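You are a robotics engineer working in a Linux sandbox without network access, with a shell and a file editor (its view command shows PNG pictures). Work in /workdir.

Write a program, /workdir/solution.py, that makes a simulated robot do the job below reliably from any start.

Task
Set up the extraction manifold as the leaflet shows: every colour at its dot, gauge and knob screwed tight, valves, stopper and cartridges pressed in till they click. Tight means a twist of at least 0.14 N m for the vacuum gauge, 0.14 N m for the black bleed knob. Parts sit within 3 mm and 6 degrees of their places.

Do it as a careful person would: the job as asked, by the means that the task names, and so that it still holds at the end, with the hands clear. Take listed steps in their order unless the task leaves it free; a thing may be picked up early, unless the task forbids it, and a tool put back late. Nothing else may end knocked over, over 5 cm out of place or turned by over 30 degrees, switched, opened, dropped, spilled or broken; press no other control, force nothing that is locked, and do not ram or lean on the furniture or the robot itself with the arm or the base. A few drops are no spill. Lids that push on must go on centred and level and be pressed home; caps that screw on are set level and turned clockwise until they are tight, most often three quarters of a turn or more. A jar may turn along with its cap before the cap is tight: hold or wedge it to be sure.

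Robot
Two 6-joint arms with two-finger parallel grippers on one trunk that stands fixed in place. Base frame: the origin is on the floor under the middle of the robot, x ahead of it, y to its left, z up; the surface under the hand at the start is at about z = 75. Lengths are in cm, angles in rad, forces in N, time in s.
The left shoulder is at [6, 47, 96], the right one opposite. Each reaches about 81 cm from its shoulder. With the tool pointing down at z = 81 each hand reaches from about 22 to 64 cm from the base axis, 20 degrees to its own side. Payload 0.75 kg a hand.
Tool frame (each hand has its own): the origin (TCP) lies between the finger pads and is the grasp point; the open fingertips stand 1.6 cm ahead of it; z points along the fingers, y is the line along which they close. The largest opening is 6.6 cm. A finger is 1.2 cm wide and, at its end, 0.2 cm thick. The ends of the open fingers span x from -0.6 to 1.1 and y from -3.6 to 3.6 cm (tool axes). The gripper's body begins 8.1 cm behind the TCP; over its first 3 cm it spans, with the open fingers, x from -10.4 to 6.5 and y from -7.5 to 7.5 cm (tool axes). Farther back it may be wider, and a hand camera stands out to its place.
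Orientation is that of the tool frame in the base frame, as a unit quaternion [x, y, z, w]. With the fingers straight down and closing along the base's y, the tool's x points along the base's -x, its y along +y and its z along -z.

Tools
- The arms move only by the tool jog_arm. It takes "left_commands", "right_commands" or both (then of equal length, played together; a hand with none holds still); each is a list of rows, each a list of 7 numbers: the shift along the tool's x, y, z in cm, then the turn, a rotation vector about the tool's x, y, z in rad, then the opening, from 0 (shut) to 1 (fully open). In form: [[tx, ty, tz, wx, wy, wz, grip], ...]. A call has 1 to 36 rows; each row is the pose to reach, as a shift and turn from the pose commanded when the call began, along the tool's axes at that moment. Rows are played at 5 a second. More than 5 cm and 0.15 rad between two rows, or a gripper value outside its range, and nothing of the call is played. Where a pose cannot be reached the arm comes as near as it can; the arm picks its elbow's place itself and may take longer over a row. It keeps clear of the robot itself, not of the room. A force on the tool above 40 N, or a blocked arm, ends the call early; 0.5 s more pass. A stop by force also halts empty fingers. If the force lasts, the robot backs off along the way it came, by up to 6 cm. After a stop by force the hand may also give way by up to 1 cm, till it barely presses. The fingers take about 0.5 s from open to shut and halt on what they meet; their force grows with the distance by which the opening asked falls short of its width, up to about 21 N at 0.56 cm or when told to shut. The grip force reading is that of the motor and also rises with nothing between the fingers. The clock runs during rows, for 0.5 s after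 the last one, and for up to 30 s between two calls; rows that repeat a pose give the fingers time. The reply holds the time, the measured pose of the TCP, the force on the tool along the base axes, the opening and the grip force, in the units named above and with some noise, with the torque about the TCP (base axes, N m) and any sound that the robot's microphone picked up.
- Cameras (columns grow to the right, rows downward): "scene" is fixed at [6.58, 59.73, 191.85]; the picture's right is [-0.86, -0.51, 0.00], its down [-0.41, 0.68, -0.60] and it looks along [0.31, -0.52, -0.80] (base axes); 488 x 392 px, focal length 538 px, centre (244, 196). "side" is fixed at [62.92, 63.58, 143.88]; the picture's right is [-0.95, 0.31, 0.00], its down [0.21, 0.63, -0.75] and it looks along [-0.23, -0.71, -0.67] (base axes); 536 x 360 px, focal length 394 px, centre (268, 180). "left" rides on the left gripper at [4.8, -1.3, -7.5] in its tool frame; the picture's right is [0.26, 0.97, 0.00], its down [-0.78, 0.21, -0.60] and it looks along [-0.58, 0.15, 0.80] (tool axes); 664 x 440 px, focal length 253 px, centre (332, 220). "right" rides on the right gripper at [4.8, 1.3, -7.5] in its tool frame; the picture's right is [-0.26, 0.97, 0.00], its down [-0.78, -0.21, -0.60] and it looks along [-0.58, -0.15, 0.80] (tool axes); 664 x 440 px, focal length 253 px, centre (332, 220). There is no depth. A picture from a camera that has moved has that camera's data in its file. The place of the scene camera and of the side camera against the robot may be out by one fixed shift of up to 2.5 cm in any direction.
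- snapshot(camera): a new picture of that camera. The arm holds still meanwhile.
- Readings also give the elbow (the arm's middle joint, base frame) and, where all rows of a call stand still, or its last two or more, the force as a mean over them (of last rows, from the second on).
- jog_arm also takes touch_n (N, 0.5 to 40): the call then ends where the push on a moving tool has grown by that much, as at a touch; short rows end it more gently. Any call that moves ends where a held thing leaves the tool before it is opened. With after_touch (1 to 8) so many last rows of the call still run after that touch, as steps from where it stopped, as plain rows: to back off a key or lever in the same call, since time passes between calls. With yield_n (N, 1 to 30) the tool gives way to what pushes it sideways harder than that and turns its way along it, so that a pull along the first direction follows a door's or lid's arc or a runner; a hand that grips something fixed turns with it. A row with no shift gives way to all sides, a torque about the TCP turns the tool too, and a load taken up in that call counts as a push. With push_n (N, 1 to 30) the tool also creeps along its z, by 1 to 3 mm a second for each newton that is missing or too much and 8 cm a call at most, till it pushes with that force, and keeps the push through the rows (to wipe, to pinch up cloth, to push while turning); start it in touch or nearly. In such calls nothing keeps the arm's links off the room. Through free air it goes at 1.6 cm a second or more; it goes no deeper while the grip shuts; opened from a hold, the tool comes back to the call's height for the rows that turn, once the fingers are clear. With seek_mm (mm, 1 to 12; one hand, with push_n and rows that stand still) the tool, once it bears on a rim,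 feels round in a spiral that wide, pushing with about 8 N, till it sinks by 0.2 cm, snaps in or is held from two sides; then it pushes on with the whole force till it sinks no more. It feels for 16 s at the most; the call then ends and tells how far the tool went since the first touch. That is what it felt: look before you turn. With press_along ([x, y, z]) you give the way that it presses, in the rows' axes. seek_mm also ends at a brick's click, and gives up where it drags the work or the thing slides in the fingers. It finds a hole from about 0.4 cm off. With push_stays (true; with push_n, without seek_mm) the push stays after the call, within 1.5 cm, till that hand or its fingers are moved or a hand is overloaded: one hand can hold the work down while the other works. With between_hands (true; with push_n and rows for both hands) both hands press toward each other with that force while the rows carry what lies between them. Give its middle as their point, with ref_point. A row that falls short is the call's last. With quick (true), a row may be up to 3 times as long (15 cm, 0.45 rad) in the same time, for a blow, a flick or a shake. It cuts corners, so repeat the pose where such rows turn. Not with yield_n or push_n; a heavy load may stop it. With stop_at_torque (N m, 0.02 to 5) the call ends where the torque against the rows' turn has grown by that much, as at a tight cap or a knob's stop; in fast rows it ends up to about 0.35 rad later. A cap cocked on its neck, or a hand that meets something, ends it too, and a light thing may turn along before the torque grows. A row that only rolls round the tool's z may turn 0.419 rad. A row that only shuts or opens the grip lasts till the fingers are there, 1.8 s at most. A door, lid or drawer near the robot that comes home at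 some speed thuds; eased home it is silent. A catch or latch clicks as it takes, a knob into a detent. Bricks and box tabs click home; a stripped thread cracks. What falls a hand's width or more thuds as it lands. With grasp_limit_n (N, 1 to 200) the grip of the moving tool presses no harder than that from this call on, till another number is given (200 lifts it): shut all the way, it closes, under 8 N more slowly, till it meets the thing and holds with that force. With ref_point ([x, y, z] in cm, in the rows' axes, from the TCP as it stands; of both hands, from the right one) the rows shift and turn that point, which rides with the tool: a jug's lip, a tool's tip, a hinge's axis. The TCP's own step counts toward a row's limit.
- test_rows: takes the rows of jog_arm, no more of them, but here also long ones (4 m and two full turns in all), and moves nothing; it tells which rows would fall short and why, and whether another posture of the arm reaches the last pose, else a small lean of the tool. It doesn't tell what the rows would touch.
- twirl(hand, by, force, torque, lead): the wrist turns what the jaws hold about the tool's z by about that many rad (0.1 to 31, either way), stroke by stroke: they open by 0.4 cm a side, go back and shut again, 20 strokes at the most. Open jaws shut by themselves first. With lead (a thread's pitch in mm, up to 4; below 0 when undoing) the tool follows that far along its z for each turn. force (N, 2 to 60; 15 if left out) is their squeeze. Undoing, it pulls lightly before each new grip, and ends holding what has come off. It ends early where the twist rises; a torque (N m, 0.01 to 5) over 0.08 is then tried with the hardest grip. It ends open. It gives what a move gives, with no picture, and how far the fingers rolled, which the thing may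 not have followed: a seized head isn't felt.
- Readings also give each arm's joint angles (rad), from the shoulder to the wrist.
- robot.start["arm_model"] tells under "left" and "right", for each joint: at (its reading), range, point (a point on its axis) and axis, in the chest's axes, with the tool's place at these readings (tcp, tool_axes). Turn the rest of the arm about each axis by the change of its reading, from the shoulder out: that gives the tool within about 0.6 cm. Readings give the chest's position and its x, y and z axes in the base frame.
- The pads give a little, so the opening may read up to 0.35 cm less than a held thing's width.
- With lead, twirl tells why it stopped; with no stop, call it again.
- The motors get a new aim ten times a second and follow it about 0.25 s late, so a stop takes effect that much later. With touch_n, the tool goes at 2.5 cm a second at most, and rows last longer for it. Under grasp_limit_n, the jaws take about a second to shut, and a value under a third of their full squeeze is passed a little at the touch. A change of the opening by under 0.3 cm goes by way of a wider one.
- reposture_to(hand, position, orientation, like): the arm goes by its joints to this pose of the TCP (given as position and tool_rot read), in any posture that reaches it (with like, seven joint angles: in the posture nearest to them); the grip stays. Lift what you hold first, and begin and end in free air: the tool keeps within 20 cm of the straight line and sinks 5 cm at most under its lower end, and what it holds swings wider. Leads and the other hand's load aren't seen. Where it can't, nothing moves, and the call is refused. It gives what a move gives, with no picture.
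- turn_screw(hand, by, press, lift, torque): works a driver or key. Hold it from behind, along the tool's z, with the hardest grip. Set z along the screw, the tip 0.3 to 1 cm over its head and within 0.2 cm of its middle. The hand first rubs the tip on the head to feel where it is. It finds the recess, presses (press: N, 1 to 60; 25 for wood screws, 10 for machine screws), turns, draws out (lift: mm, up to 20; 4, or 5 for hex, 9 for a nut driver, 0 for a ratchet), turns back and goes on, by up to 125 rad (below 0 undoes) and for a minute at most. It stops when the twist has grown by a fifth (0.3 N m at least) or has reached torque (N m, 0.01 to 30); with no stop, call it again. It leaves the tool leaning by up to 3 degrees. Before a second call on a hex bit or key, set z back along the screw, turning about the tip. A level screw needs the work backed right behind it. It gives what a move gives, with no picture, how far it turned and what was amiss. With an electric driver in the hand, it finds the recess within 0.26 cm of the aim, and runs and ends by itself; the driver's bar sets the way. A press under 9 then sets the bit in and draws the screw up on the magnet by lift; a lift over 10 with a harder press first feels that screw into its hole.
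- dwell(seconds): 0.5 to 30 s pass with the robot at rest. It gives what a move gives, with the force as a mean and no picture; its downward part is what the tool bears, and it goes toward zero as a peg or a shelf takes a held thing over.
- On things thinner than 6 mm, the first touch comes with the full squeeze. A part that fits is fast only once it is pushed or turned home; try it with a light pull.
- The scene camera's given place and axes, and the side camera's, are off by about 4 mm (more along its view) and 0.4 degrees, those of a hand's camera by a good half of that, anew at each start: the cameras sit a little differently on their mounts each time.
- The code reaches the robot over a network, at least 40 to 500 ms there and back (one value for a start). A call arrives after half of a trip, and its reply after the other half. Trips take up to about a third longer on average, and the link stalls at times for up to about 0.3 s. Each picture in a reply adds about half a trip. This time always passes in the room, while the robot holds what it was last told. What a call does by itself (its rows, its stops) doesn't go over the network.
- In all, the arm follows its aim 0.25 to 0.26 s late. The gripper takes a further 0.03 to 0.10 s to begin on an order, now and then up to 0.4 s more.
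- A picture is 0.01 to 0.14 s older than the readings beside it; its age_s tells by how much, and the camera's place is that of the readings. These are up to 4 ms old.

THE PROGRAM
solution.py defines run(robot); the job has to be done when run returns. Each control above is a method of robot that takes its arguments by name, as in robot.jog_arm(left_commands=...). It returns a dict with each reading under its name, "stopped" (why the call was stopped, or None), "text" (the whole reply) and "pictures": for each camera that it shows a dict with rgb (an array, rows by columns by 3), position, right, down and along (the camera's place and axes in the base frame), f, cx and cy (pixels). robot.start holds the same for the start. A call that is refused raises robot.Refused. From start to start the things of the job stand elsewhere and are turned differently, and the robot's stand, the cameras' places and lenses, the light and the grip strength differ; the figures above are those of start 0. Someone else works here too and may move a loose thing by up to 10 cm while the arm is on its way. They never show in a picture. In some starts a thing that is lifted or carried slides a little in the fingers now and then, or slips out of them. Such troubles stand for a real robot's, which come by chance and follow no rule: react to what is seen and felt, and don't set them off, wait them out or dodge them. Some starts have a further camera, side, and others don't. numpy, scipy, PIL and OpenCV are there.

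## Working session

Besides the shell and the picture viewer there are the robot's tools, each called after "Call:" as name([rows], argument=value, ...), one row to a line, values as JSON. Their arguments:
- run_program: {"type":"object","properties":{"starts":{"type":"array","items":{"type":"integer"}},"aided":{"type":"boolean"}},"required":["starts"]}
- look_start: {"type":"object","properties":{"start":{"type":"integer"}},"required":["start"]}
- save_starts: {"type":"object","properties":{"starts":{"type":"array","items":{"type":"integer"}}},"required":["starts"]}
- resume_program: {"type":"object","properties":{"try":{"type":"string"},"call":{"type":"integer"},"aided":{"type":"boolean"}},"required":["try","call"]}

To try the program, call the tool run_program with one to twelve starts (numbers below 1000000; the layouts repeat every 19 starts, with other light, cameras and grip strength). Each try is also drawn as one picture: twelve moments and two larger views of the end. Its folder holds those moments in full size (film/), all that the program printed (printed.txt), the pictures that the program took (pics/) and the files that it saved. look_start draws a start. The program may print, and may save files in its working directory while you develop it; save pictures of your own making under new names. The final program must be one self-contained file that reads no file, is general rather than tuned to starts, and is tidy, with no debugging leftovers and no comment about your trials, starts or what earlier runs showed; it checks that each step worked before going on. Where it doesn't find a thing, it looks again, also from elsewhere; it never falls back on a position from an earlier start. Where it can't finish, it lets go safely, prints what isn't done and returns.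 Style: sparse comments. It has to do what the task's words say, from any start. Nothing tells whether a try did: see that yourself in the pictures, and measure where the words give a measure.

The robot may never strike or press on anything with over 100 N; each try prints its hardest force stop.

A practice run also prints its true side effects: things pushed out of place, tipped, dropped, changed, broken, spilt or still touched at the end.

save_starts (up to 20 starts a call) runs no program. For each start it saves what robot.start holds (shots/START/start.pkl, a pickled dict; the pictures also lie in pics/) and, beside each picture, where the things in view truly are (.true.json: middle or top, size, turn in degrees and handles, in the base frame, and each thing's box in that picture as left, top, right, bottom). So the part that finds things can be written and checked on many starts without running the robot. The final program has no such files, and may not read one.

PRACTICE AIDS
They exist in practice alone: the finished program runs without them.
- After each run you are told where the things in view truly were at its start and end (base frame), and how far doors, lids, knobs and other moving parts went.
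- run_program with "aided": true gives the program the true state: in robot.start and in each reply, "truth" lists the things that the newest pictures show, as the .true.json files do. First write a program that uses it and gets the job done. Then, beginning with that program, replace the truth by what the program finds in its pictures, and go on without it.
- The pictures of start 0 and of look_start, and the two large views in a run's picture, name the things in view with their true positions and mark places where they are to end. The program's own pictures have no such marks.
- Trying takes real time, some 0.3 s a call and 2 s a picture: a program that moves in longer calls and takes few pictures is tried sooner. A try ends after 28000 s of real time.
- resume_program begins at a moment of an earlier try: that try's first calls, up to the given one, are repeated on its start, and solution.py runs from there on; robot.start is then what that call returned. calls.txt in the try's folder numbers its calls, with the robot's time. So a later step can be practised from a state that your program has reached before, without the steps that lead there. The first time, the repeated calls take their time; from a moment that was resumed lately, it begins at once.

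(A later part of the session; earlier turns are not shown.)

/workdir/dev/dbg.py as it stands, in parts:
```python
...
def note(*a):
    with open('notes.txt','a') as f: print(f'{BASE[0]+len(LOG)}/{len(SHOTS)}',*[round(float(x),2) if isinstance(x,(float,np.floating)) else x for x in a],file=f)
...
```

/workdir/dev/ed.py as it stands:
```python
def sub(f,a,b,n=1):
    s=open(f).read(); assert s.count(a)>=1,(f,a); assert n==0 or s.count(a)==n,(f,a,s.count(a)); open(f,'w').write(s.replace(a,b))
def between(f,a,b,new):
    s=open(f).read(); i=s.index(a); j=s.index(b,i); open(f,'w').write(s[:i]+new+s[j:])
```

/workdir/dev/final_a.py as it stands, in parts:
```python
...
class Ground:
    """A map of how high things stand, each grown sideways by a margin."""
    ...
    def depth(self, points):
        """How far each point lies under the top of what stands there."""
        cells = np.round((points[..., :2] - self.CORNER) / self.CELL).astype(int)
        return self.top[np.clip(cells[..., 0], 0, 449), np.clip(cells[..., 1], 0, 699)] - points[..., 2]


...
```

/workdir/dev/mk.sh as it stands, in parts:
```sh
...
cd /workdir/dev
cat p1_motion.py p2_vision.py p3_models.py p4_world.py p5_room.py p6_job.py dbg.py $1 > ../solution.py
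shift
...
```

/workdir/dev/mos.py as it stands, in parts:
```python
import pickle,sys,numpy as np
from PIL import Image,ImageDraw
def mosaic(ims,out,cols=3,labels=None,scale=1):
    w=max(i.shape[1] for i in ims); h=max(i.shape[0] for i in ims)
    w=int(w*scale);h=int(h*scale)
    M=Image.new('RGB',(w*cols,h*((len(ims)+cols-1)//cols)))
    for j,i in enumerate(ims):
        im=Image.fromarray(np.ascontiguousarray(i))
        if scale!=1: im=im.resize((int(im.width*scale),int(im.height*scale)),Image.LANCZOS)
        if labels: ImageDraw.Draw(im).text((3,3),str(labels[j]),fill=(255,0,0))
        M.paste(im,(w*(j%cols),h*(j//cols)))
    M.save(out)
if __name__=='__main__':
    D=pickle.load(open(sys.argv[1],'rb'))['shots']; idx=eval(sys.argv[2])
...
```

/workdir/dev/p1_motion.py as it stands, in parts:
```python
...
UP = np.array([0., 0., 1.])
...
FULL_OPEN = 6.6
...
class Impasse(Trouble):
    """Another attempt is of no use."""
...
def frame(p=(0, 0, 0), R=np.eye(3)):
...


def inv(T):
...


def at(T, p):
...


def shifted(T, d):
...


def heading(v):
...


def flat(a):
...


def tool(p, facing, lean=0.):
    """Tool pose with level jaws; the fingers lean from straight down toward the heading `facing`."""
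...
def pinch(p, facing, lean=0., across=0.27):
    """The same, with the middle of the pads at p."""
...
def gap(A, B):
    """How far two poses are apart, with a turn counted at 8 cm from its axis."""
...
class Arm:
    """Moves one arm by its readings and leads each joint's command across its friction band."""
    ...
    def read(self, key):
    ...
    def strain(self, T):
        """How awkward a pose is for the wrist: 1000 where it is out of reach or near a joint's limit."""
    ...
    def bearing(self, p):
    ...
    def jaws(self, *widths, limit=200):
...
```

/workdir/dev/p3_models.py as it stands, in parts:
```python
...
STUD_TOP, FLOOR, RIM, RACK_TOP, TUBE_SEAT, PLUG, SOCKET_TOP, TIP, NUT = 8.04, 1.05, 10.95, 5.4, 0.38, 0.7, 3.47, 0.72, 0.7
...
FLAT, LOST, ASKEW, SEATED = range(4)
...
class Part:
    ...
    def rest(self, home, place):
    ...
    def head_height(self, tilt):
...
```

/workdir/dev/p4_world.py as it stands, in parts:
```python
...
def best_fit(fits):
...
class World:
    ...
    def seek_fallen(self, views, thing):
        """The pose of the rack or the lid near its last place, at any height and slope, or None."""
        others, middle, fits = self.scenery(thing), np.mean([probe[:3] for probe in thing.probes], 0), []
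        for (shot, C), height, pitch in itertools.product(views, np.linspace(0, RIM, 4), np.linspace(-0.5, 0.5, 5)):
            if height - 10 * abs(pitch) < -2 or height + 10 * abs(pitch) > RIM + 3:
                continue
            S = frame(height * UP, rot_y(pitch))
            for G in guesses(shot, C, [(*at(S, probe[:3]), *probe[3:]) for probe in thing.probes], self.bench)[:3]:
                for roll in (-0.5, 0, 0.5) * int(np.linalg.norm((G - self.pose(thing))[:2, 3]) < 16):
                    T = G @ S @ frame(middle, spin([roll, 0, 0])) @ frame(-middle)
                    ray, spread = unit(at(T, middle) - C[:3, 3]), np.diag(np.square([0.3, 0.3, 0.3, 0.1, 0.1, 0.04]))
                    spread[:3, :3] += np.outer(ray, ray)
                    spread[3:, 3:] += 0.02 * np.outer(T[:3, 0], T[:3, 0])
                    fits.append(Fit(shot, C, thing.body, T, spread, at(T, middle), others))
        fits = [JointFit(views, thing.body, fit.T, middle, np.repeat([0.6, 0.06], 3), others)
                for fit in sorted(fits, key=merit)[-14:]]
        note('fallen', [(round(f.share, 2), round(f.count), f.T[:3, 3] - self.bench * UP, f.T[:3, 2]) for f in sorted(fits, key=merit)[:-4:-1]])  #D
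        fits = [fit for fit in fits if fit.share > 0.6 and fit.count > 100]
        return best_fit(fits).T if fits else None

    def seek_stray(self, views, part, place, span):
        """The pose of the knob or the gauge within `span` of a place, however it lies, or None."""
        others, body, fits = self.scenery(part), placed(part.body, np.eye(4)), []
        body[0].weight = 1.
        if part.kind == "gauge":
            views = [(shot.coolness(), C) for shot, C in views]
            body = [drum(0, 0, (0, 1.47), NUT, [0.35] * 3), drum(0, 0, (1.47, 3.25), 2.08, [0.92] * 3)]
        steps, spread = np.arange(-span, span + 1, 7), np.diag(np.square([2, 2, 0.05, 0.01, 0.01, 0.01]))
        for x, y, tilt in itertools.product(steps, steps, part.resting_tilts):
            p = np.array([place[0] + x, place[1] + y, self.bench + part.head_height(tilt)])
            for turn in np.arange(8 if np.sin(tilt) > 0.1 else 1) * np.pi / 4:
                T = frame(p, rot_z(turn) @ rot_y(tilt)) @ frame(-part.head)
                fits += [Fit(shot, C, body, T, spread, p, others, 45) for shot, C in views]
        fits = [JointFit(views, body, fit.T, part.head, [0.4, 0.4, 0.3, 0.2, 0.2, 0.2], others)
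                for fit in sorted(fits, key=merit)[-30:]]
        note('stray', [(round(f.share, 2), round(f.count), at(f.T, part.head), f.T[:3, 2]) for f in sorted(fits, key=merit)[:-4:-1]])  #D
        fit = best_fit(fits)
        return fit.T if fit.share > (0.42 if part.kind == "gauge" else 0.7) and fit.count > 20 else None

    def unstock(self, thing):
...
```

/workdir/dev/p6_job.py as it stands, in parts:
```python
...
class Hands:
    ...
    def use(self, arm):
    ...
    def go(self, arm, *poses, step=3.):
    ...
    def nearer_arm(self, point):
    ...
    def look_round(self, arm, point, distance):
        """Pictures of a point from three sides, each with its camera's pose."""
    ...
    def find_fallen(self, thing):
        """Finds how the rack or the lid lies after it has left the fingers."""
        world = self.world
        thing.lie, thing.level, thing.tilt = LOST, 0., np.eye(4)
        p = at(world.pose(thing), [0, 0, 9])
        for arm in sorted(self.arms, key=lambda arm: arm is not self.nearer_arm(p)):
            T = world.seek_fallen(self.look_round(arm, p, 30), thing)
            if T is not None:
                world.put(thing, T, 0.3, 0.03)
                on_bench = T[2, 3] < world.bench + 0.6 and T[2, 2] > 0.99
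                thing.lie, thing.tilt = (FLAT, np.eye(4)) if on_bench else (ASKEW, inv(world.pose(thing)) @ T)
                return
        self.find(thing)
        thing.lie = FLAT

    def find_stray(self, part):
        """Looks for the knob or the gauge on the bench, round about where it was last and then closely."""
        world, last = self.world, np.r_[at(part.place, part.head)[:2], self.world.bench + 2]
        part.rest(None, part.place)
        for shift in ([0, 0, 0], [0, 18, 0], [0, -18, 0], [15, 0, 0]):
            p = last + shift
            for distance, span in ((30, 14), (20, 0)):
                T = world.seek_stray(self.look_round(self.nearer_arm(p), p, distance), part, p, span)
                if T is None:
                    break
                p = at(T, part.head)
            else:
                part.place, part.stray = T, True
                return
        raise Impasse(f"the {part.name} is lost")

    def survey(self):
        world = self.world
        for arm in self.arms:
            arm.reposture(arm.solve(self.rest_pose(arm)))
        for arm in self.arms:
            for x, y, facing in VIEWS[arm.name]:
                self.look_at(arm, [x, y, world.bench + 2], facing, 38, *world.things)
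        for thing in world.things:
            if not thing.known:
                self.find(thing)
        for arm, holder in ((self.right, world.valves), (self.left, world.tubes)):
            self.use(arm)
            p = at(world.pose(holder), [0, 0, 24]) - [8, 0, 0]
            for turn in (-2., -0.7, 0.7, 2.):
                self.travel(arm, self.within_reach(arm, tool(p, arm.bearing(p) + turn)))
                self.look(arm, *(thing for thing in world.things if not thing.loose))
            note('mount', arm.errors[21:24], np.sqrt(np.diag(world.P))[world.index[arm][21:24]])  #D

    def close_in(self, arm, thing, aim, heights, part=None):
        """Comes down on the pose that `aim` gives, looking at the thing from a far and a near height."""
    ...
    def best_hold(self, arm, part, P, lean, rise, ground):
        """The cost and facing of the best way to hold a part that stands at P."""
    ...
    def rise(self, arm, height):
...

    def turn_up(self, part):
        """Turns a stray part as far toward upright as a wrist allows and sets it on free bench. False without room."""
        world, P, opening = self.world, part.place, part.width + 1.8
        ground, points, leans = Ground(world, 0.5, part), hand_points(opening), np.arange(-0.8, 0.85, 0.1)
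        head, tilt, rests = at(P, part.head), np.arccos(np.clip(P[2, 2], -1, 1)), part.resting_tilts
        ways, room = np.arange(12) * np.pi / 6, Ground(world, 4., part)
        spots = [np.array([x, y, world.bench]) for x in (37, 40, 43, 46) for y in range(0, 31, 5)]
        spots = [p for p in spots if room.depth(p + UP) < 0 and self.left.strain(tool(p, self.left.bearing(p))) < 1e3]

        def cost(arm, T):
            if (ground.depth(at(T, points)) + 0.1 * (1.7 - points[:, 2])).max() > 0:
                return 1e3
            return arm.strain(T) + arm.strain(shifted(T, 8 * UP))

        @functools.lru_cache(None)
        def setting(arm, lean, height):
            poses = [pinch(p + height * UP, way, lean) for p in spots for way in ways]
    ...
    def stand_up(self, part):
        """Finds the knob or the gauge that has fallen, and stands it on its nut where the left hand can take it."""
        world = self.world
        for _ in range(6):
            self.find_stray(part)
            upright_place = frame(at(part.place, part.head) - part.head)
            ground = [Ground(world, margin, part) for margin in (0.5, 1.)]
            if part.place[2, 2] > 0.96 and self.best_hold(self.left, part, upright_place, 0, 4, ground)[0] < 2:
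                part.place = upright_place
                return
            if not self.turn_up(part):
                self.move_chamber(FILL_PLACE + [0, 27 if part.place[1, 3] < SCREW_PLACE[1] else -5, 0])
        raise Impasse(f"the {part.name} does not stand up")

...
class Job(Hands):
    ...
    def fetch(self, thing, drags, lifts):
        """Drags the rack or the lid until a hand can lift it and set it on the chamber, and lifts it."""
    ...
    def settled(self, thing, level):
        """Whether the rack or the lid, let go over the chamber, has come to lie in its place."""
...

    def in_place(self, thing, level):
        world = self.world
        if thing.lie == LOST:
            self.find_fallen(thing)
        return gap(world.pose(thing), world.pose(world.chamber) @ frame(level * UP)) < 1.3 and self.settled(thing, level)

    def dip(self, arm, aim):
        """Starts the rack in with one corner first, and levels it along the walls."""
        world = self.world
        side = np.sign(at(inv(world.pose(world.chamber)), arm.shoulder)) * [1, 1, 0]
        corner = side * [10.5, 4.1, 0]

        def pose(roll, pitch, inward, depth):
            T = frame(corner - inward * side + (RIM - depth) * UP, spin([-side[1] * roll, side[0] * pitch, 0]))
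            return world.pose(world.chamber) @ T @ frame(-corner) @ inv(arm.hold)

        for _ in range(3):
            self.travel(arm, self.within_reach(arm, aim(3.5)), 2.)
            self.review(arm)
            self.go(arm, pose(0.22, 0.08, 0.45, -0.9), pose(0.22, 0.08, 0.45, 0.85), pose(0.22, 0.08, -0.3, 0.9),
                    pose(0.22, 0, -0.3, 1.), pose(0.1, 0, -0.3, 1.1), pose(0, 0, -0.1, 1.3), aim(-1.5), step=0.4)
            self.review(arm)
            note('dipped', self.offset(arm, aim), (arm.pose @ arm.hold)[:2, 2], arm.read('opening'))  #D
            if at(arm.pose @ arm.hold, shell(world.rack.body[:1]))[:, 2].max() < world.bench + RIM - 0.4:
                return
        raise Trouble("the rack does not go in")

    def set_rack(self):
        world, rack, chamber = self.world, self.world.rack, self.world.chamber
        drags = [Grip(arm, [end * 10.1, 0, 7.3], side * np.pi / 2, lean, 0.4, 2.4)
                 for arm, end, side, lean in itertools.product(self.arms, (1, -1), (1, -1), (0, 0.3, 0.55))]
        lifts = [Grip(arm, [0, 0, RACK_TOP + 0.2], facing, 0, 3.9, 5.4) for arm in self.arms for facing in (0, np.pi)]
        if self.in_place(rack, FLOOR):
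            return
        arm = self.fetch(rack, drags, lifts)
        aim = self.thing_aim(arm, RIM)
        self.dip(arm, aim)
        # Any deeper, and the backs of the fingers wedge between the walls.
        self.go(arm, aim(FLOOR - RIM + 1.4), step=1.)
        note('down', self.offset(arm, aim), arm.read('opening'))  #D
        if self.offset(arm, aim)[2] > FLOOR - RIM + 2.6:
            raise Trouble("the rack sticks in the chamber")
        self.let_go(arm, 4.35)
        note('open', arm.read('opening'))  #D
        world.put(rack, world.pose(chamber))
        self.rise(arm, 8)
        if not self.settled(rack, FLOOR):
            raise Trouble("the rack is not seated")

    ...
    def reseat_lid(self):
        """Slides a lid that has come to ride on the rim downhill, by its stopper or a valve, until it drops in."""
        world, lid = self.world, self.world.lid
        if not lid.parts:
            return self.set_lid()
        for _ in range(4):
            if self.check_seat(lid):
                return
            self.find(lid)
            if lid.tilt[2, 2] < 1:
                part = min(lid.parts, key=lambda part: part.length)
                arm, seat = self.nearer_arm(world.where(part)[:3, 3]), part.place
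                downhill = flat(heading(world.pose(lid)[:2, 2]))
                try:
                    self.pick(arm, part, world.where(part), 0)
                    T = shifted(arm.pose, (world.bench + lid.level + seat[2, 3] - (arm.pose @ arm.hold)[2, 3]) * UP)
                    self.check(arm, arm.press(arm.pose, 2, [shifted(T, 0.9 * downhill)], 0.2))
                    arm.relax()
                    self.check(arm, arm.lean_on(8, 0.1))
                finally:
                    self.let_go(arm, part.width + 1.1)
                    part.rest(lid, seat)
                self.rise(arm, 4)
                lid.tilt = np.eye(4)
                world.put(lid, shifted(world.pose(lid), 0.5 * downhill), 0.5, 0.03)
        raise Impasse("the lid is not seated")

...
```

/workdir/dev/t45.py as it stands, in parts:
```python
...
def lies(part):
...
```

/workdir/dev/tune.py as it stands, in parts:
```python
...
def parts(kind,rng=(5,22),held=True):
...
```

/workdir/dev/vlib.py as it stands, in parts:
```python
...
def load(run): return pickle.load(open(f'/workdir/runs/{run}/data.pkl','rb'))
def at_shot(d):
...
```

```bash
cd /workdir/dev; (time python t47.py) 2>&1 | grep -v "^   [1-9]" | cut -c1-170 | head -30; for r in 043_start162 043_start171 038_start154 043_start166 035_start139; do echo == $r; grep -B6 -m2 "slipped" ../runs/$r/notes.txt | grep -vE "resync|checkpoint" | cut -c1-140; done
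```

```text
043_start162 7.0s 90
13.2s
   0 (3.7, -0.5, 0) 0.96 109 | 252 267 0.94 [0.95, 0.92, 0.95] [26.11 -1.34 85.11] [-0.07 -0.52  0.85]
043_start171 2.4s 9
4.7s
   0 (3.7, 0.5, -0.5) 0.65 45 | 83 114 0.72 [0.8, 0.56, 0.78] [26.7  -2.6  85.13] [0.03 0.51 0.86]
038_start154 3.5s 30
8.2s

real	0m31.363s
user	0m40.140s
sys	0m2.743s
== 043_start162
312/66 look right ['cha-']
314/67 look right ['cha+'] [25.9  -2.05  1.53]
315/67 >> jog_arm stopped in row 14 (right hand): the held thing left the tool; the commanded pose is now the measured one
315/67 TROUBLE setting the rack in the rack slipped out of the fingers 
--
438/116 close 3.9 3.95 23.7
440/117 look left []
440/117 in hand 0 0.08 19 [-0.23  0.01 -0.06 -0.   -0.03  0.  ]
441/117 >> jog_arm stopped in row 4 (left hand): the held thing left the tool; the commanded pose is now the measured one
441/117 TROUBLE setting the rack in the rack slipped out of the fingers 
== 043_start171
186/44 close 4.2 4.06 32.2
188/45 look left []
188/45 in hand 0 0.82 27 [-0.07  0.05 -0.06  0.    0.01 -0.  ]
191/45 >> jog_arm heard: thud | stopped in row 12 (left hand): the held thing left the tool; the commanded pose is now the measured one
191/45 TROUBLE screwing the gauge on the gauge slipped out of the fingers 
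--
251/62 look right ['cha-']
253/63 look right ['cha+'] [26.81 -1.86  1.49]
254/63 >> jog_arm stopped in row 12 (right hand): the held thing left the tool; the commanded pose is now the measured one
254/63 TROUBLE setting the rack in the rack slipped out of the fingers 
== 038_start154
383/94 look right ['cha-']
385/95 look right ['cha+'] [26.65 -1.81 -1.65]
387/96 look right []
387/96 in hand 0 0.64 158 [ 0.01 -0.01  0.01 -0.01  0.   -0.  ]
388/96 >> jog_arm stopped in row 15 (right hand): the held thing left the tool; the commanded pose is now the measured one
388/96 TROUBLE setting the rack in the rack slipped out of the fingers 
== 043_start166
81/27 close 2.8 2.66 20.1
83/28 look left []
83/28 in hand 0 0.84 15 [-0.01 -0.04  0.01  0.    0.    0.  ]
86/28 >> jog_arm stopped in row 9 (left hand): the held thing left the tool; the commanded pose is now the measured one
86/28 TROUBLE screwing the knob on the knob slipped out of the fingers 
--
236/58 look right ['cha-']
238/59 look right ['cha-']
240/60 look right []
240/60 in hand 0 0.68 160 [ 0.04 -0.02 -0.01  0.    0.01 -0.  ]
241/60 >> jog_arm stopped in row 22 (right hand): the held thing left the tool; the commanded pose is now the measured one
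241/60 TROUBLE setting the rack in the rack slipped out of the fingers 
== 035_start139
427/108 look right []
427/108 in hand 0 0.67 91 [ 0.   -0.07  0.04 -0.01  0.    0.  ]
430/108 >> jog_arm stopped in row 8 (right hand): the held thing left the tool; the commanded pose is now the measured one
430/108 TROUBLE setting the lid on the lid slipped out of the fingers 
```

View /workdir/tmp/m.png

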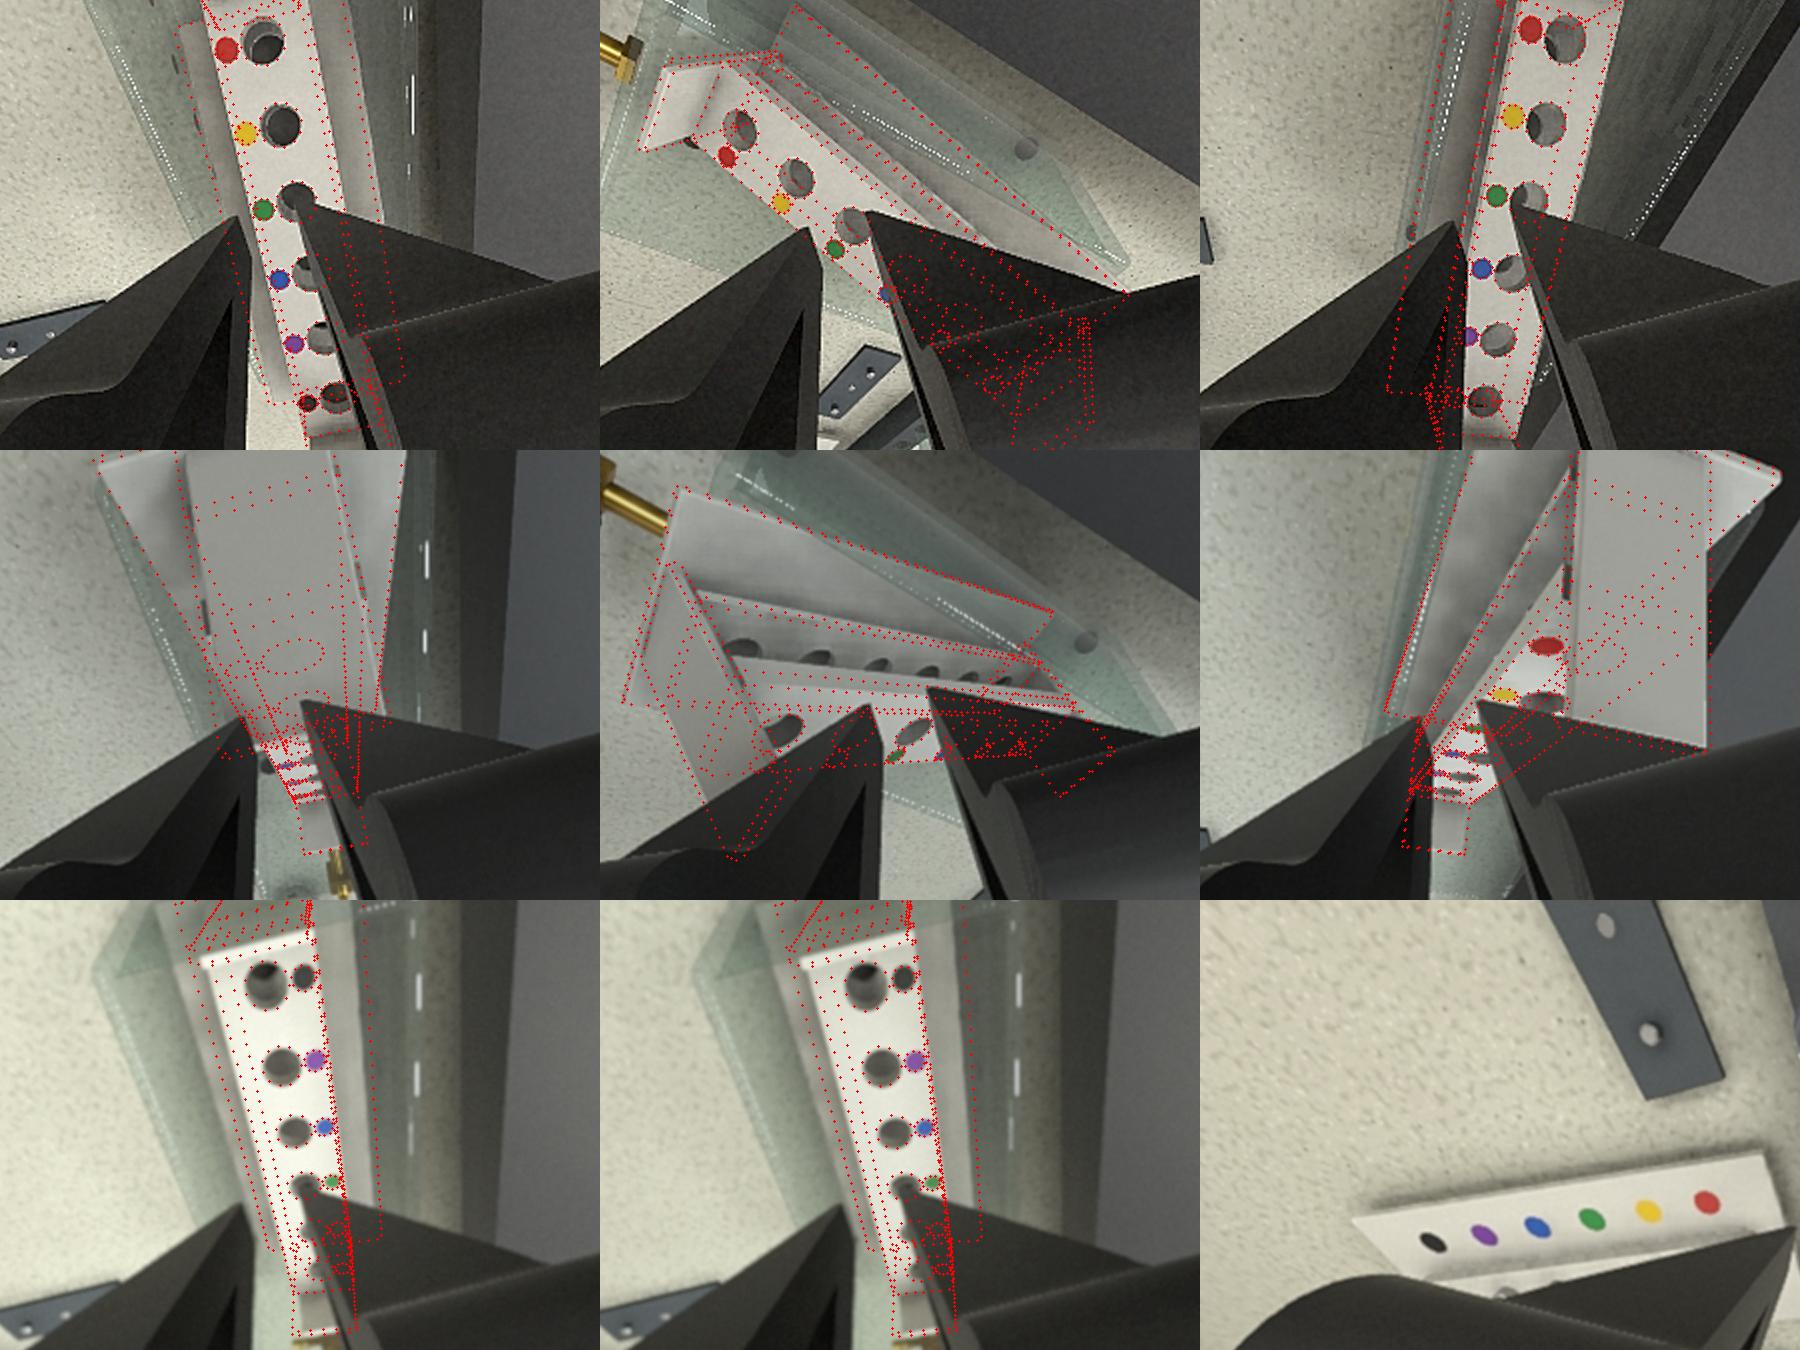

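```bash
cd /workdir/runs; grep -c "closed to" 04[0-3]*/printed.txt 03[5-9]*/printed.txt | grep -v ":0"; grep -h "closed to" 04[0-3]*/printed.txt 03[5-9]*/printed.txt | sort | uniq -c; sed -n 104,120p 046_start146/notes.txt | cut -c1-200; echo; sed -n 135,152p 046_start152/notes.txt | cut -c1-200; cat ../dev/ed.py
```

```text
043_start162/printed.txt:7
043_start171/printed.txt:21
035_start137/printed.txt:1
     14 setting the green tube in: the left fingers closed to 0.0 cm instead of 1.6
      1 setting the lid on: the left fingers closed to 0.0 cm instead of 1.22
      1 setting the purple tube in: the left fingers closed to 0.86 cm instead of 1.6
      6 setting the red tube in: the left fingers closed to 0.0 cm instead of 1.6
      7 setting the yellow tube in: the left fingers closed to 0.0 cm instead of 1.6
160/53 look right ['rac+'] [27.33 -3.58 -1.59]
160/53 == checkpoint 160 rack t=274.0
160/53 ## lid
162/54 look right ['rac+', 'cha+'] [27.27 -3.55 -1.58] [27.18 -3.73 -1.58]
165/55 look left ['lid+'] [64.8  12.78 -1.68]
165/55 drag lid left [-8.12 -0.21  4.53] 1.05 0.55 free [63.64 11.36 -1.68] [46.03 -5.88 -1.68] 26.94 2
168/56 look left ['lid+'] [64.78 12.8  -1.67]
170/57 look left ['lid+'] [64.5  11.38 -1.68]
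171/57 at [ 0.07 -0.04 -0.07]
172/57 close 1.22 0.0 16.2
173/57 TROUBLE lid the left fingers closed to 0.0 cm instead of 1.22 
176/57 resync [ 0.03 -0.    0.09  0.    0.    0.  ]
179/58 look right ['rac+', 'cha+'] [27.24 -3.56 -1.57] [27.17 -3.77 -1.58]
182/59 look left ['lid+'] [62.96  4.05 -1.67]
182/59 drag lid left [-8.12 -0.21  4.53] 1.05 0.55 free [61.39  3.4  -1.67] [44.17 -3.78 -1.67] 19.61 1
185/60 look left ['lid+'] [62.99  4.08 -1.67]
187/61 look left ['lid+'] [63.    4.03 -1.67]

217/70 == checkpoint 217 rack t=384.2
217/70 ## lid
219/70 resync [-0.03 -0.02 -0.02 -0.01  0.    0.  ]
221/71 look right ['cha+'] [26.99 -2.62  1.55]
224/72 look left ['lid+'] [65.12 11.26 -1.59]
224/72 drag lid left [-8.   -0.24  4.53] 1.57 0.55 free [63.78  9.88 -1.59] [46.05 -5.94 -1.61] 26.73 2
227/73 look left ['lid+'] [65.11 11.26 -1.58]
229/74 look left ['lid+'] [65.09 11.25 -1.58]
230/74 at [-0.06 -0.05  0.07]
231/74 close 1.22 0.0 24.9
232/74 TROUBLE lid the left fingers closed to 0.0 cm instead of 1.22 
235/74 resync [-0.06  0.13  0.1   0.    0.    0.  ]
238/75 look right ['cha+'] [26.99 -2.64  1.55]
241/76 look left ['lid+'] [67.44 11.18 -1.79]
241/76 drag lid left [-8.   -0.44  4.45] 1.57 0.78 free [65.59  9.95 -1.79] [44.59 -6.85 -1.79] 48.2 2
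244/77 look left ['lid+'] [67.43 11.16 -1.79]
246/78 look left ['lid+'] [67.42 11.19 -1.79]
247/78 at [0.1  0.02 0.02]
def sub(f,a,b,n=1):
    s=open(f).read(); assert s.count(a)>=1,(f,a); assert n==0 or s.count(a)==n,(f,a,s.count(a)); open(f,'w').write(s.replace(a,b))
def between(f,a,b,new):
    s=open(f).read(); i=s.index(a); j=s.index(b,i); open(f,'w').write(s[:i]+new+s[j:])
```

```bash
cd /workdir/dev; python mos.py ../runs/046_start146/data.pkl "[54,55,56,57,58,59]" 3 0.8
```

```text
(no output)
```

View /workdir/tmp/m.png

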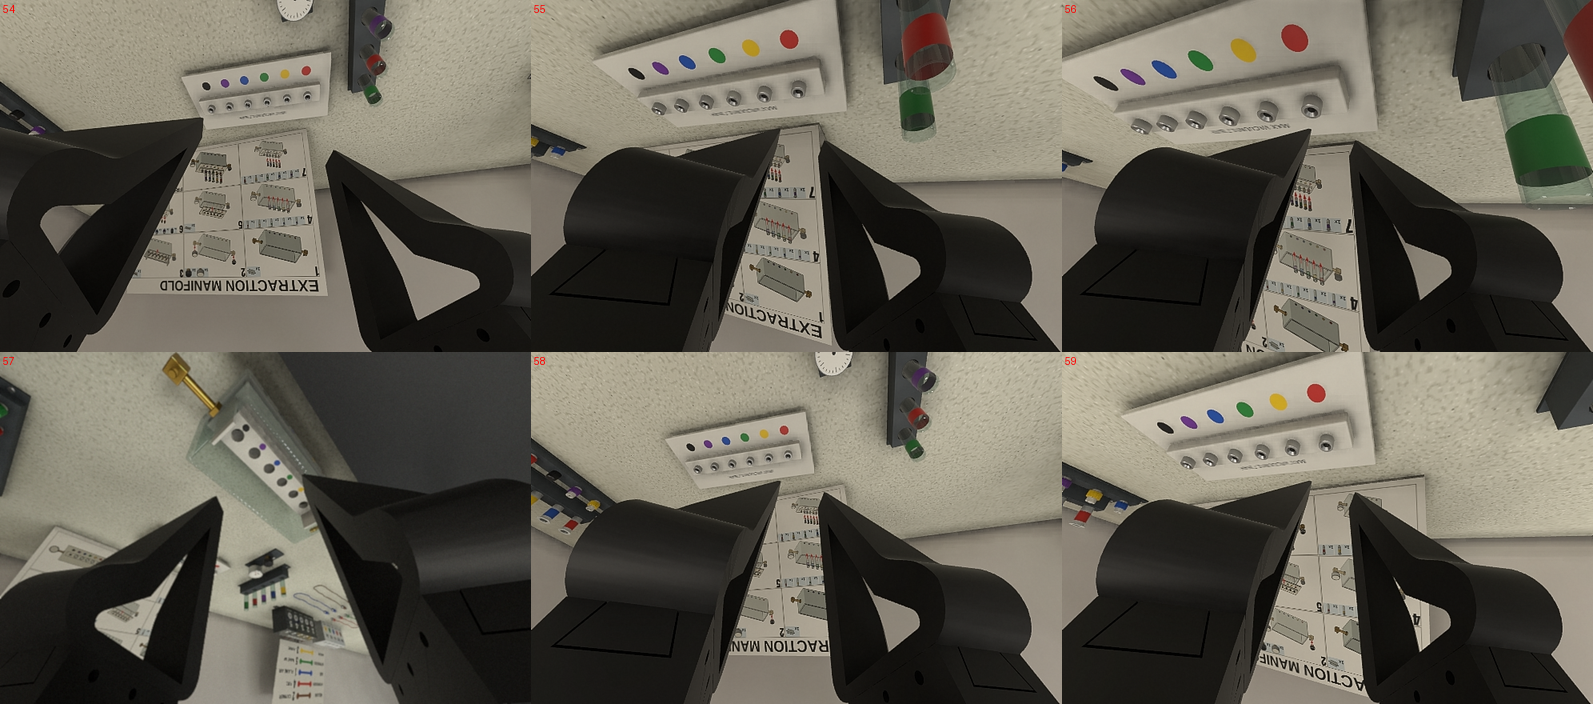

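```bash
cd /workdir/dev; mkdir -p ../dev_bak_b; cp p*.py ../dev_bak_b/; python - <<'E'
from ed import *
f='p6_job.py'
between(f,'    def in_place(self','    def dip(self','''    def in_place(self, thing, level):
        world = self.world
        if thing.lie == LOST:
            self.find_fallen(thing)
        T, seat = world.pose(thing), world.pose(world.chamber) @ frame(level * UP)
        return gap(T, seat) < 1.3 and T[2, 3] < seat[2, 3] + (0.2 if thing is world.lid else 1) and self.settled(thing, level)

    def tip_in(self, rack):
        """Where the rack hangs on its side in the chamber's mouth, nudges its foot off the rim. Else False."""
        world = self.world
        P = world.pose(rack)
        x, y, z = at(inv(world.pose(world.chamber)), P[:3, 3])
        if abs(P[2, 1]) < 0.5 or z > RIM or np.hypot(x, y) > 4:
            return False
        inward, shelf = flat(heading(P[:2, 2])), [0, 1.95 * np.sign(P[2, 1]), 1.7]

        def aim(facing):
            return pinch(at(world.pose(rack), shelf) + 0.2 * UP - 0.85 * inward, facing)

        arm, facing = min(itertools.product(self.arms, heading(inward) + np.array([0.5, -0.5]) * np.pi),
                          key=lambda option: option[0].strain(aim(option[1])))
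        self.use(arm)
        arm.jaws(0)
        self.close_in(arm, rack, lambda: aim(facing), (9, 3.5))
        rack.lie = LOST
        self.go(arm, shifted(aim(facing), 2.2 * inward), step=0.3)
        note('tipped', arm.name, (arm.pose - aim(facing))[:3, 3], arm.read('force'))  #D
        self.rise(arm, 8)
        arm.jaws(FULL_OPEN)
        return True

''')
sub(f,'''        if self.in_place(rack, FLOOR):
            return
        arm = self.fetch(rack''','''        for _ in range(4):
            if self.in_place(rack, FLOOR):
                return
            if not self.tip_in(rack):
                break
        arm = self.fetch(rack''')
between(f,'    def find_stray(self','    def survey(self','''    def find_stray(self, part):
        """Looks for the knob or the gauge where it was last, then all over the bench, and then closely."""
        world, last = self.world, np.r_[at(part.place, part.head)[:2], self.world.bench + 2]
        part.rest(None, part.place)
        places = [np.array([x, y, last[2]]) for x in (30, 54) for y in (-36, -12, 12, 36)]
        for p in [last] + sorted(places, key=lambda p: np.linalg.norm(p - last)):
            for distance, span, least in ((30, 14, 12), (20, 0, 20)):
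                fit = world.seek_stray(self.look_round(self.nearer_arm(p), p, distance), part, p, span)
                if fit.count <= least or fit.share <= (0.42 if span or part.kind == "gauge" else 0.6):
                    break
                p = at(fit.T, part.head)
            else:
                part.place, part.stray = fit.T, True
                return
        raise Impasse(f"the {part.name} is lost")

''')
sub(f,'''        ways, room = np.arange(12) * np.pi / 6, Ground(world, 4., part)
        spots = [np.array([x, y, world.bench]) for x in (37, 40, 43, 46) for y in range(0, 31, 5)]
        spots = [p for p in spots if room.depth(p + UP) < 0 and self.left.strain(tool(p, self.left.bearing(p))) < 1e3]
''','''        ways, room = np.arange(12) * np.pi / 6, Ground(world, 4., part)
        spots = [np.array([x, y, world.bench]) for x in (37, 40, 43, 46) for y in range(0, 36, 5)]
        spots = [p for p in spots if room.depth(p + UP) < 0 and self.at_hand(part, p, 1.5)]
''')
sub(f,'''    def turn_up(self, part):''','''    def at_hand(self, part, p, margin):
        """Whether the left hand could take a part that stands at p from straight above."""
        return self.best_hold(self.left, part, frame(p), 0, 4, [Ground(self.world, margin, part)] * 2)[0] < 2

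    def turn_up(self, part):''')
between(f,'''        world = self.world
        for _ in range(6):
            self.find_stray(part)''','''            if not self.turn_up(part):''','''        for _ in range(6):
            self.find_stray(part)
            foot = at(part.place, part.head) - part.head
            if part.place[2, 2] > 0.96 and self.at_hand(part, foot, 0.6):
                part.place = frame(foot)
                return
''')
f='p4_world.py'
sub(f,'"""The pose of the knob or the gauge within `span` of a place, however it lies, or None."""','"""The best fit of the knob or the gauge within `span` of a place, however it lies."""')
sub(f,'''        fit = best_fit(fits)
        return fit.T if fit.share > (0.42 if part.kind == "gauge" else 0.7) and fit.count > 20 else None
''','''        return best_fit(fits)
''')
E
cat t48.py; grep -n "class JointFit" -A22 p2_vision.py; grep -h "stray" ../runs/046_start1{41,44,50}/notes.txt ../runs/04[45]*/notes.txt | cut -c1-100
```

```text
from vlib import *
import time
import vlib; vlib.note=print
for run,call,name,T in (('043_start166',86,'knob',([42.3,15.72,76.46],[-0.31,0.84,0.44])),('043_start171',191,'gauge',([33.4,24.2,77.13],[-0.15,-0.98,0.09])),
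   ('043_start171',191,'gauge',([38,18,76],[0,0,-1.])),('043_start166',86,'knob',([38,18,75.6],[0,0,-1.])),('043_start166',86,'knob',([26,-9,76.4],[1,0,0.])),('043_start166',86,'knob',([26,10,77.4],[0,1,0.])),('043_start166',86,'knob',([44,20,76.4],[0,1,0.]))):
    rob=Replay(None); J=thaw(open(f'../runs/{run}/ck{call}.pkl','rb').read(),rob); part=J.world.parts[name]
    z=unit(np.array(T[1])); part.place=frame(T[0],rot_z(heading(z))@rot_y(np.arccos(z[2])))@frame(-part.head); part.stray=True
    def stop(a): raise KeyboardInterrupt
    J.use=stop; t=time.time()
    try: print(J.turn_up(part))
    except KeyboardInterrupt: pass
    print(time.time()-t)
317:class JointFit:
318-    """The same for several pictures at once, each given with its camera's pose."""
319-
320-    def __init__(self, views, body, T, middle, spread, others):
321-        covariance = np.diag(np.square(spread))
322-        for scale in (1, 0.25, 0.03):
323-            pivot = at(T, middle)
324-            fits = [Fit(shot, C, body, T, scale * covariance, pivot, others) for shot, C in views]
325-            good = [fit for fit in fits if fit.share > 0.35]
326-            if not good:
327-                break
328-            information = sum(fit.information for fit in good) + np.linalg.inv(covariance)
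329-            T = nudged(T, np.linalg.solve(information, sum(fit.pull for fit in good)), pivot)
330-        self.T, self.count = T, sum(fit.count for fit in fits) * (len(good) > 1)
331-        self.share = self.count / (sum(fit.expected for fit in fits) + 1e-6)
110/36 stray [(0.97, 44, array([44.68,  1.92, 75.75]), array([-0.02,  0.1 , -0.99])), (0.97, 44, arr
117/39 stray [(0.7, 80, array([44.71,  1.96, 75.7 ]), array([ 0.03,  0.07, -1.  ])), (0.69, 79, arra
123/42 stray [(0.85, 39, array([44.59,  2.04, 75.71]), array([-0.05,  0.  , -1.  ])), (0.83, 38, arr
129/45 stray [(0.8, 63, array([44.72,  1.96, 75.78]), array([-0.02, -0.01,  1.  ])), (0.67, 74, arra
149/51 stray [(0.89, 45, array([44.7 ,  1.95, 75.78]), array([-0.04,  0.04,  1.  ])), (0.87, 43, arr
155/54 stray [(0.68, 79, array([44.69,  1.96, 75.78]), array([-0.08,  0.01, -1.  ])), (0.67, 78, arr
161/57 stray [(0.8, 29, array([44.61,  2.03, 75.94]), array([-0.01, -0.07, -1.  ])), (0.54, 17, arra
167/60 stray [(0.71, 76, array([44.69,  1.94, 75.75]), array([ 0.02,  0.08, -1.  ])), (0.69, 76, arr
185/63 stray [(0.96, 51, array([36.9 , 14.16, 76.5 ]), array([-0.55,  0.72,  0.43])), (0.96, 51, arr
191/66 stray [(0.97, 78, array([36.87, 14.16, 76.55]), array([-0.49,  0.73,  0.49])), (0.97, 78, arr
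212/72 stray [(1.0, 58, array([36.89, 14.17, 76.52]), array([-0.52,  0.72,  0.45])), (1.0, 58, array
218/75 stray [(1.0, 89, array([36.89, 14.16, 76.54]), array([-0.52,  0.73,  0.44])), (1.0, 88, array
235/78 stray [(1.0, 53, array([37.22, 14.71, 76.79]), array([ 0.04, -0.05,  1.  ])), (1.0, 53, array
241/81 stray [(1.0, 81, array([37.24, 14.7 , 76.79]), array([-0.01, -0.02,  1.  ])), (1.0, 81, array
309/101 stray [(0.98, 53, array([37.26, 14.66, 76.72]), array([ 0.02, -0.06,  1.  ])), (0.98, 53, ar
315/104 stray [(0.97, 76, array([37.24, 14.68, 76.76]), array([ 0.02, -0.02,  1.  ])), (0.97, 76, ar
332/107 stray [(0.88, 35, array([43.27, 19.89, 77.32]), array([-0.03, -0.05,  1.  ])), (0.88, 34, ar
339/110 stray [(0.89, 56, array([43.23, 19.9 , 77.37]), array([-0.02, -0.04,  1.  ])), (0.89, 56, ar
398/128 stray [(0.0, 0, array([16.22, 13.42, 77.18]), array([ 1.  , -0.01,  0.02])), (0.0, 0, array(
404/131 stray [(0.65, 41, array([42.07, 58.62, 76.95]), array([0.72, 0.69, 0.06])), (0.63, 41, array
411/134 stray [(0.53, 75, array([42.12, 58.55, 76.99]), array([0.77, 0.63, 0.11])), (0.52, 73, array
430/137 stray [(0.96, 68, array([40.27, 29.37, 77.23]), array([-0.04,  0.01,  1.  ])), (0.95, 67, ar
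436/140 stray [(0.97, 102, array([40.24, 29.38, 77.25]), array([-0.02,  0.02,  1.  ])), (0.96, 101, 
471/152 stray [(0.93, 62, array([38.49, 28.61, 77.26]), array([-0.04, -0.01,  1.  ])), (0.93, 62, ar
477/155 stray [(0.92, 98, array([38.5 , 28.62, 77.26]), array([-0.02, -0.  ,  1.  ])), (0.93, 98, ar
93/33 stray [(1.0, 55, array([28.13, 29.97, 76.7 ]), array([-0.26,  0.82,  0.51])), (1.0, 55, array(
100/36 stray [(0.99, 86, array([28.12, 29.98, 76.63]), array([-0.29,  0.83,  0.47])), (0.99, 86, arr
121/42 stray [(1.0, 59, array([28.14, 29.97, 76.63]), array([-0.33,  0.83,  0.45])), (1.0, 59, array
127/45 stray [(0.96, 87, array([28.13, 29.99, 76.61]), array([-0.33,  0.81,  0.49])), (0.95, 88, arr
145/48 stray [(1.0, 54, array([37.13, 20.08, 76.78]), array([ 0.03, -0.02,  1.  ])), (1.0, 54, array
151/51 stray [(1.0, 80, array([37.12, 20.09, 76.8 ]), array([-0.01, -0.  ,  1.  ])), (1.0, 80, array
228/72 stray [(0.95, 67, array([39.94,  2.01, 77.26]), array([-0.04, -0.01,  1.  ])), (0.95, 67, arr
234/75 stray [(0.95, 100, array([39.91,  1.98, 77.27]), array([-0.02,  0.01,  1.  ])), (0.95, 100, a
269/88 stray [(0.95, 67, array([43.94,  5.45, 77.25]), array([-0.04, -0.  ,  1.  ])), (0.95, 67, arr
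275/91 stray [(0.96, 101, array([43.96,  5.42, 77.25]), array([-0.04,  0.01,  1.  ])), (0.96, 101, a
94/33 stray [(1.0, 32, array([50.13, 23.64, 76.27]), array([-0.74,  0.67, -0.01])), (1.0, 30, array(
101/36 stray [(0.85, 83, array([50.18, 23.74, 76.25]), array([-0.73,  0.68,  0.07])), (0.85, 83, arr
118/39 stray [(0.97, 58, array([42.97, 29.54, 76.33]), array([-0.85,  0.31,  0.43])), (0.97, 58, arr
124/42 stray [(0.99, 82, array([42.96, 29.57, 76.37]), array([-0.83,  0.32,  0.46])), (0.96, 84, arr
141/45 stray [(1.0, 52, array([37.36, 29.79, 76.54]), array([0.  , 0.02, 1.  ])), (1.0, 52, array([3
147/48 stray [(1.0, 81, array([37.34, 29.82, 76.64]), array([ 0.01, -0.05,  1.  ])), (1.0, 81, array
112/9 stray [(0.98, 68, array([42.22, 15.9 , 76.59]), array([-0.29,  0.82,  0.49])), (0.98, 67, arra
118/12 stray [(0.99, 86, array([42.21, 15.89, 76.57]), array([-0.3 ,  0.83,  0.46])), (0.99, 86, arr
135/15 stray [(1.0, 54, array([40.09, 19.99, 76.71]), array([ 0.05, -0.02,  1.  ])), (1.0, 54, array
141/18 stray [(1.0, 81, array([40.07, 20.01, 76.77]), array([-0.  , -0.02,  1.  ])), (1.0, 80, array
215/9 stray [(0.57, 38, array([33.6 , 23.97, 76.85]), array([-0.12, -0.99,  0.06])), (0.54, 37, arra
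222/12 stray [(0.5, 68, array([33.38, 23.99, 76.86]), array([-0.14, -0.99,  0.09])), (0.5, 66, array
242/18 stray [(0.59, 53, array([33.52, 23.99, 76.96]), array([-0.13, -0.99,  0.08])), (0.56, 51, arr
248/21 stray [(0.57, 74, array([33.3 , 24.  , 76.95]), array([-0.16, -0.98,  0.08])), (0.55, 73, arr
265/24 stray [(0.97, 69, array([37.43, 24.92, 77.16]), array([-0.05,  0.01,  1.  ])), (0.97, 69, arr
271/27 stray [(0.98, 104, array([37.42, 24.94, 77.18]), array([-0.03, -0.  ,  1.  ])), (0.97, 103, a
```

```bash
cd /workdir/dev; python - <<'E'
from ed import *
sub('p4_world.py','''        return best_fit(fits)

    def unstock''','''        floating = [at(fit.T, part.head)[2] - self.bench - part.head_height(np.arccos(np.clip(fit.T[2, 2], -1, 1)))
                    for fit in fits]
        return best_fit([fit for fit, height in zip(fits, floating) if height > -0.6] or fits)

    def unstock''')
sub('p4_world.py','floating = [at(fit.T, part.head)[2] - self.bench - part.head_height(np.arccos(np.clip(fit.T[2, 2], -1, 1)))\n                    for fit in fits]','heights = [at(fit.T, part.head)[2] - part.head_height(np.arccos(np.clip(fit.T[2, 2], -1, 1))) for fit in fits]')
sub('p4_world.py','zip(fits, floating) if height > -0.6]','zip(fits, heights) if height > self.bench - 0.6]')
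E
python t48.py 2>&1 | cut -c1-160
cat > t49.py <<'E'
from vlib import *
import vlib,time; vlib.note=print
for run,i in (('046_start149',35),('046_start152',47),('046_start145',38)):
    R=load(run); J,a,shot=at_shot(R['shots'][i]); W=J.world
    print(W.pose(W.rack)[:3], W.rack.lie)
    def ci(arm,thing,aim,h):
        T=aim(); print(arm.name,arm.strain(T),at(inv(W.pose(W.chamber)),at(T,[0.27,0,1.7])),at(inv(W.pose(W.rack)),at(T,[0.27,0,1.7])),T[:3,1]); raise KeyboardInterrupt
    J.use=lambda a:None; J.close_in=ci; Arm.jaws=lambda s,*a,**k:0
    try: print(J.tip_in(W.rack))
    except KeyboardInterrupt: pass
R=load('046_start147'); J,a,shot=at_shot(R['shots'][60]); W=J.world; g=W.parts['gauge']
for y in range(0,36,5): print(y,[int(J.at_hand(g,np.array([x,y,W.bench]),1.5)) for x in (37,40,43,46)],[int(J.at_hand(g,np.array([x,y,W.bench]),.6)) for x in (37,40,43,46)])
E
python t49.py
```

```text
turn up 2.4 1.11 left [ 0.13 -0.37 -0.92] [-0.32  0.56 -0.76] [40.39 19.32 77.38]
1.2222158908843994
turn up 1000.0 1.48
False
0.32125425338745117
turn up 34.9 3.14 left [-0.72  0.   -0.7 ] [-0.56  0.32 -0.76] [40.68 19.61 77.75]
0.8795421123504639
turn up 35.3 3.14 left [-0.32  0.56 -0.76] [ 0.    0.72 -0.7 ] [43.   19.54 77.39]
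0.7434289455413818
turn up 1000.0 1.57
False
0.33478569984436035
turn up 1000.0 1.57
False
0.33759307861328125
turn up 22.3 1.57 left [ 0.  0. -1.] [-0.42  0.24 -0.88] [46.58 19.67 77.23]
0.8394966125488281
[[-0.05  0.64 -0.76 29.4 ]
 [-1.   -0.04  0.04 -3.13]
 [-0.    0.77  0.64 82.97]] 2
right 0.16349958099150186 [-0.03  2.65 10.07] [-0.    2.04  0.66] [-1.    0.05  0.  ]
[[ 0.03 -0.61 -0.79 29.05]
 [ 1.    0.02  0.02 -2.56]
 [-0.   -0.79  0.61 83.12]] 2
right 0.13659883785652455 [ 0.13 -2.75 10.23] [-0.   -1.99  0.66] [-1.    0.03  0.  ]
[[-0.    0.65 -0.76 29.09]
 [-1.   -0.01  0.   -2.86]
 [-0.    0.76  0.65 83.04]] 2
left 0.1599866034008136 [-0.05  2.64 10.08] [-0.    2.04  0.66] [ 1. -0.  0.]
0 [1, 1, 0, 0] [1, 1, 0, 0]
5 [1, 1, 1, 1] [1, 1, 1, 1]
10 [1, 1, 1, 1] [1, 1, 1, 1]
15 [1, 1, 1, 1] [1, 1, 1, 1]
20 [1, 1, 1, 1] [1, 1, 1, 1]
25 [1, 1, 1, 1] [1, 1, 1, 1]
30 [1, 1, 1, 1] [1, 1, 1, 1]
35 [1, 1, 1, 1] [1, 1, 1, 1]
```

```bash
cd /workdir/dev; cat > t50.py <<'E'
from vlib import *
R=load('046_start147')
for i in (60,66):
  J,a,shot=at_shot(R['shots'][i]); W=J.world; g=W.parts['gauge']; print(W.bench,g.head,g.place[:3,3],W.pose(W.chamber)[:3,3],g.stray,g.home)
  for p in ([35,23.27,77.19],[37.35,24.8,77.19],[37.35,24.8,77.4]):
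    P=frame(np.array(p)-g.head)
    print(P[:3,3],J.best_hold(J.left,g,P,0,4,[Ground(W,m,g) for m in (.5,1.)]),J.best_hold(J.left,g,frame([*p[:2],W.bench]),0,4,[Ground(W,m,g) for m in (.5,1.)]))
E
python t50.py
```

```text
75.0422979919215 [0.   0.   2.38] [37.38 24.71 74.98] [26.78 11.99 75.04] False None
[35.   23.27 74.81] (np.float64(12.79904368692514), np.float64(0.11421415847056915)) (np.float64(0.5992473996214569), np.float64(-0.08578584152943103))
[37.35 24.8  74.81] (np.float64(2.198787433369726), np.float64(0.5838358294645403)) (np.float64(0.0), np.float64(-0.6161641705354599))
[37.35 24.8  75.03] (np.float64(0.0), np.float64(-0.6161641705354599)) (np.float64(0.0), np.float64(-0.6161641705354599))
75.03864179903078 [0.   0.   2.38] [37.16 25.03 74.97] [26.74 11.95 75.04] False None
[35.   23.27 74.81] (np.float64(12.79904368692514), np.float64(0.11421415847056915)) (np.float64(0.5992473996214569), np.float64(-0.08578584152943103))
[37.35 24.8  74.81] (np.float64(2.0988406922950444), np.float64(0.4838358294645402)) (np.float64(0.0), np.float64(-0.6161641705354599))
[37.35 24.8  75.03] (np.float64(0.0), np.float64(-0.6161641705354599)) (np.float64(0.0), np.float64(-0.6161641705354599))
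```

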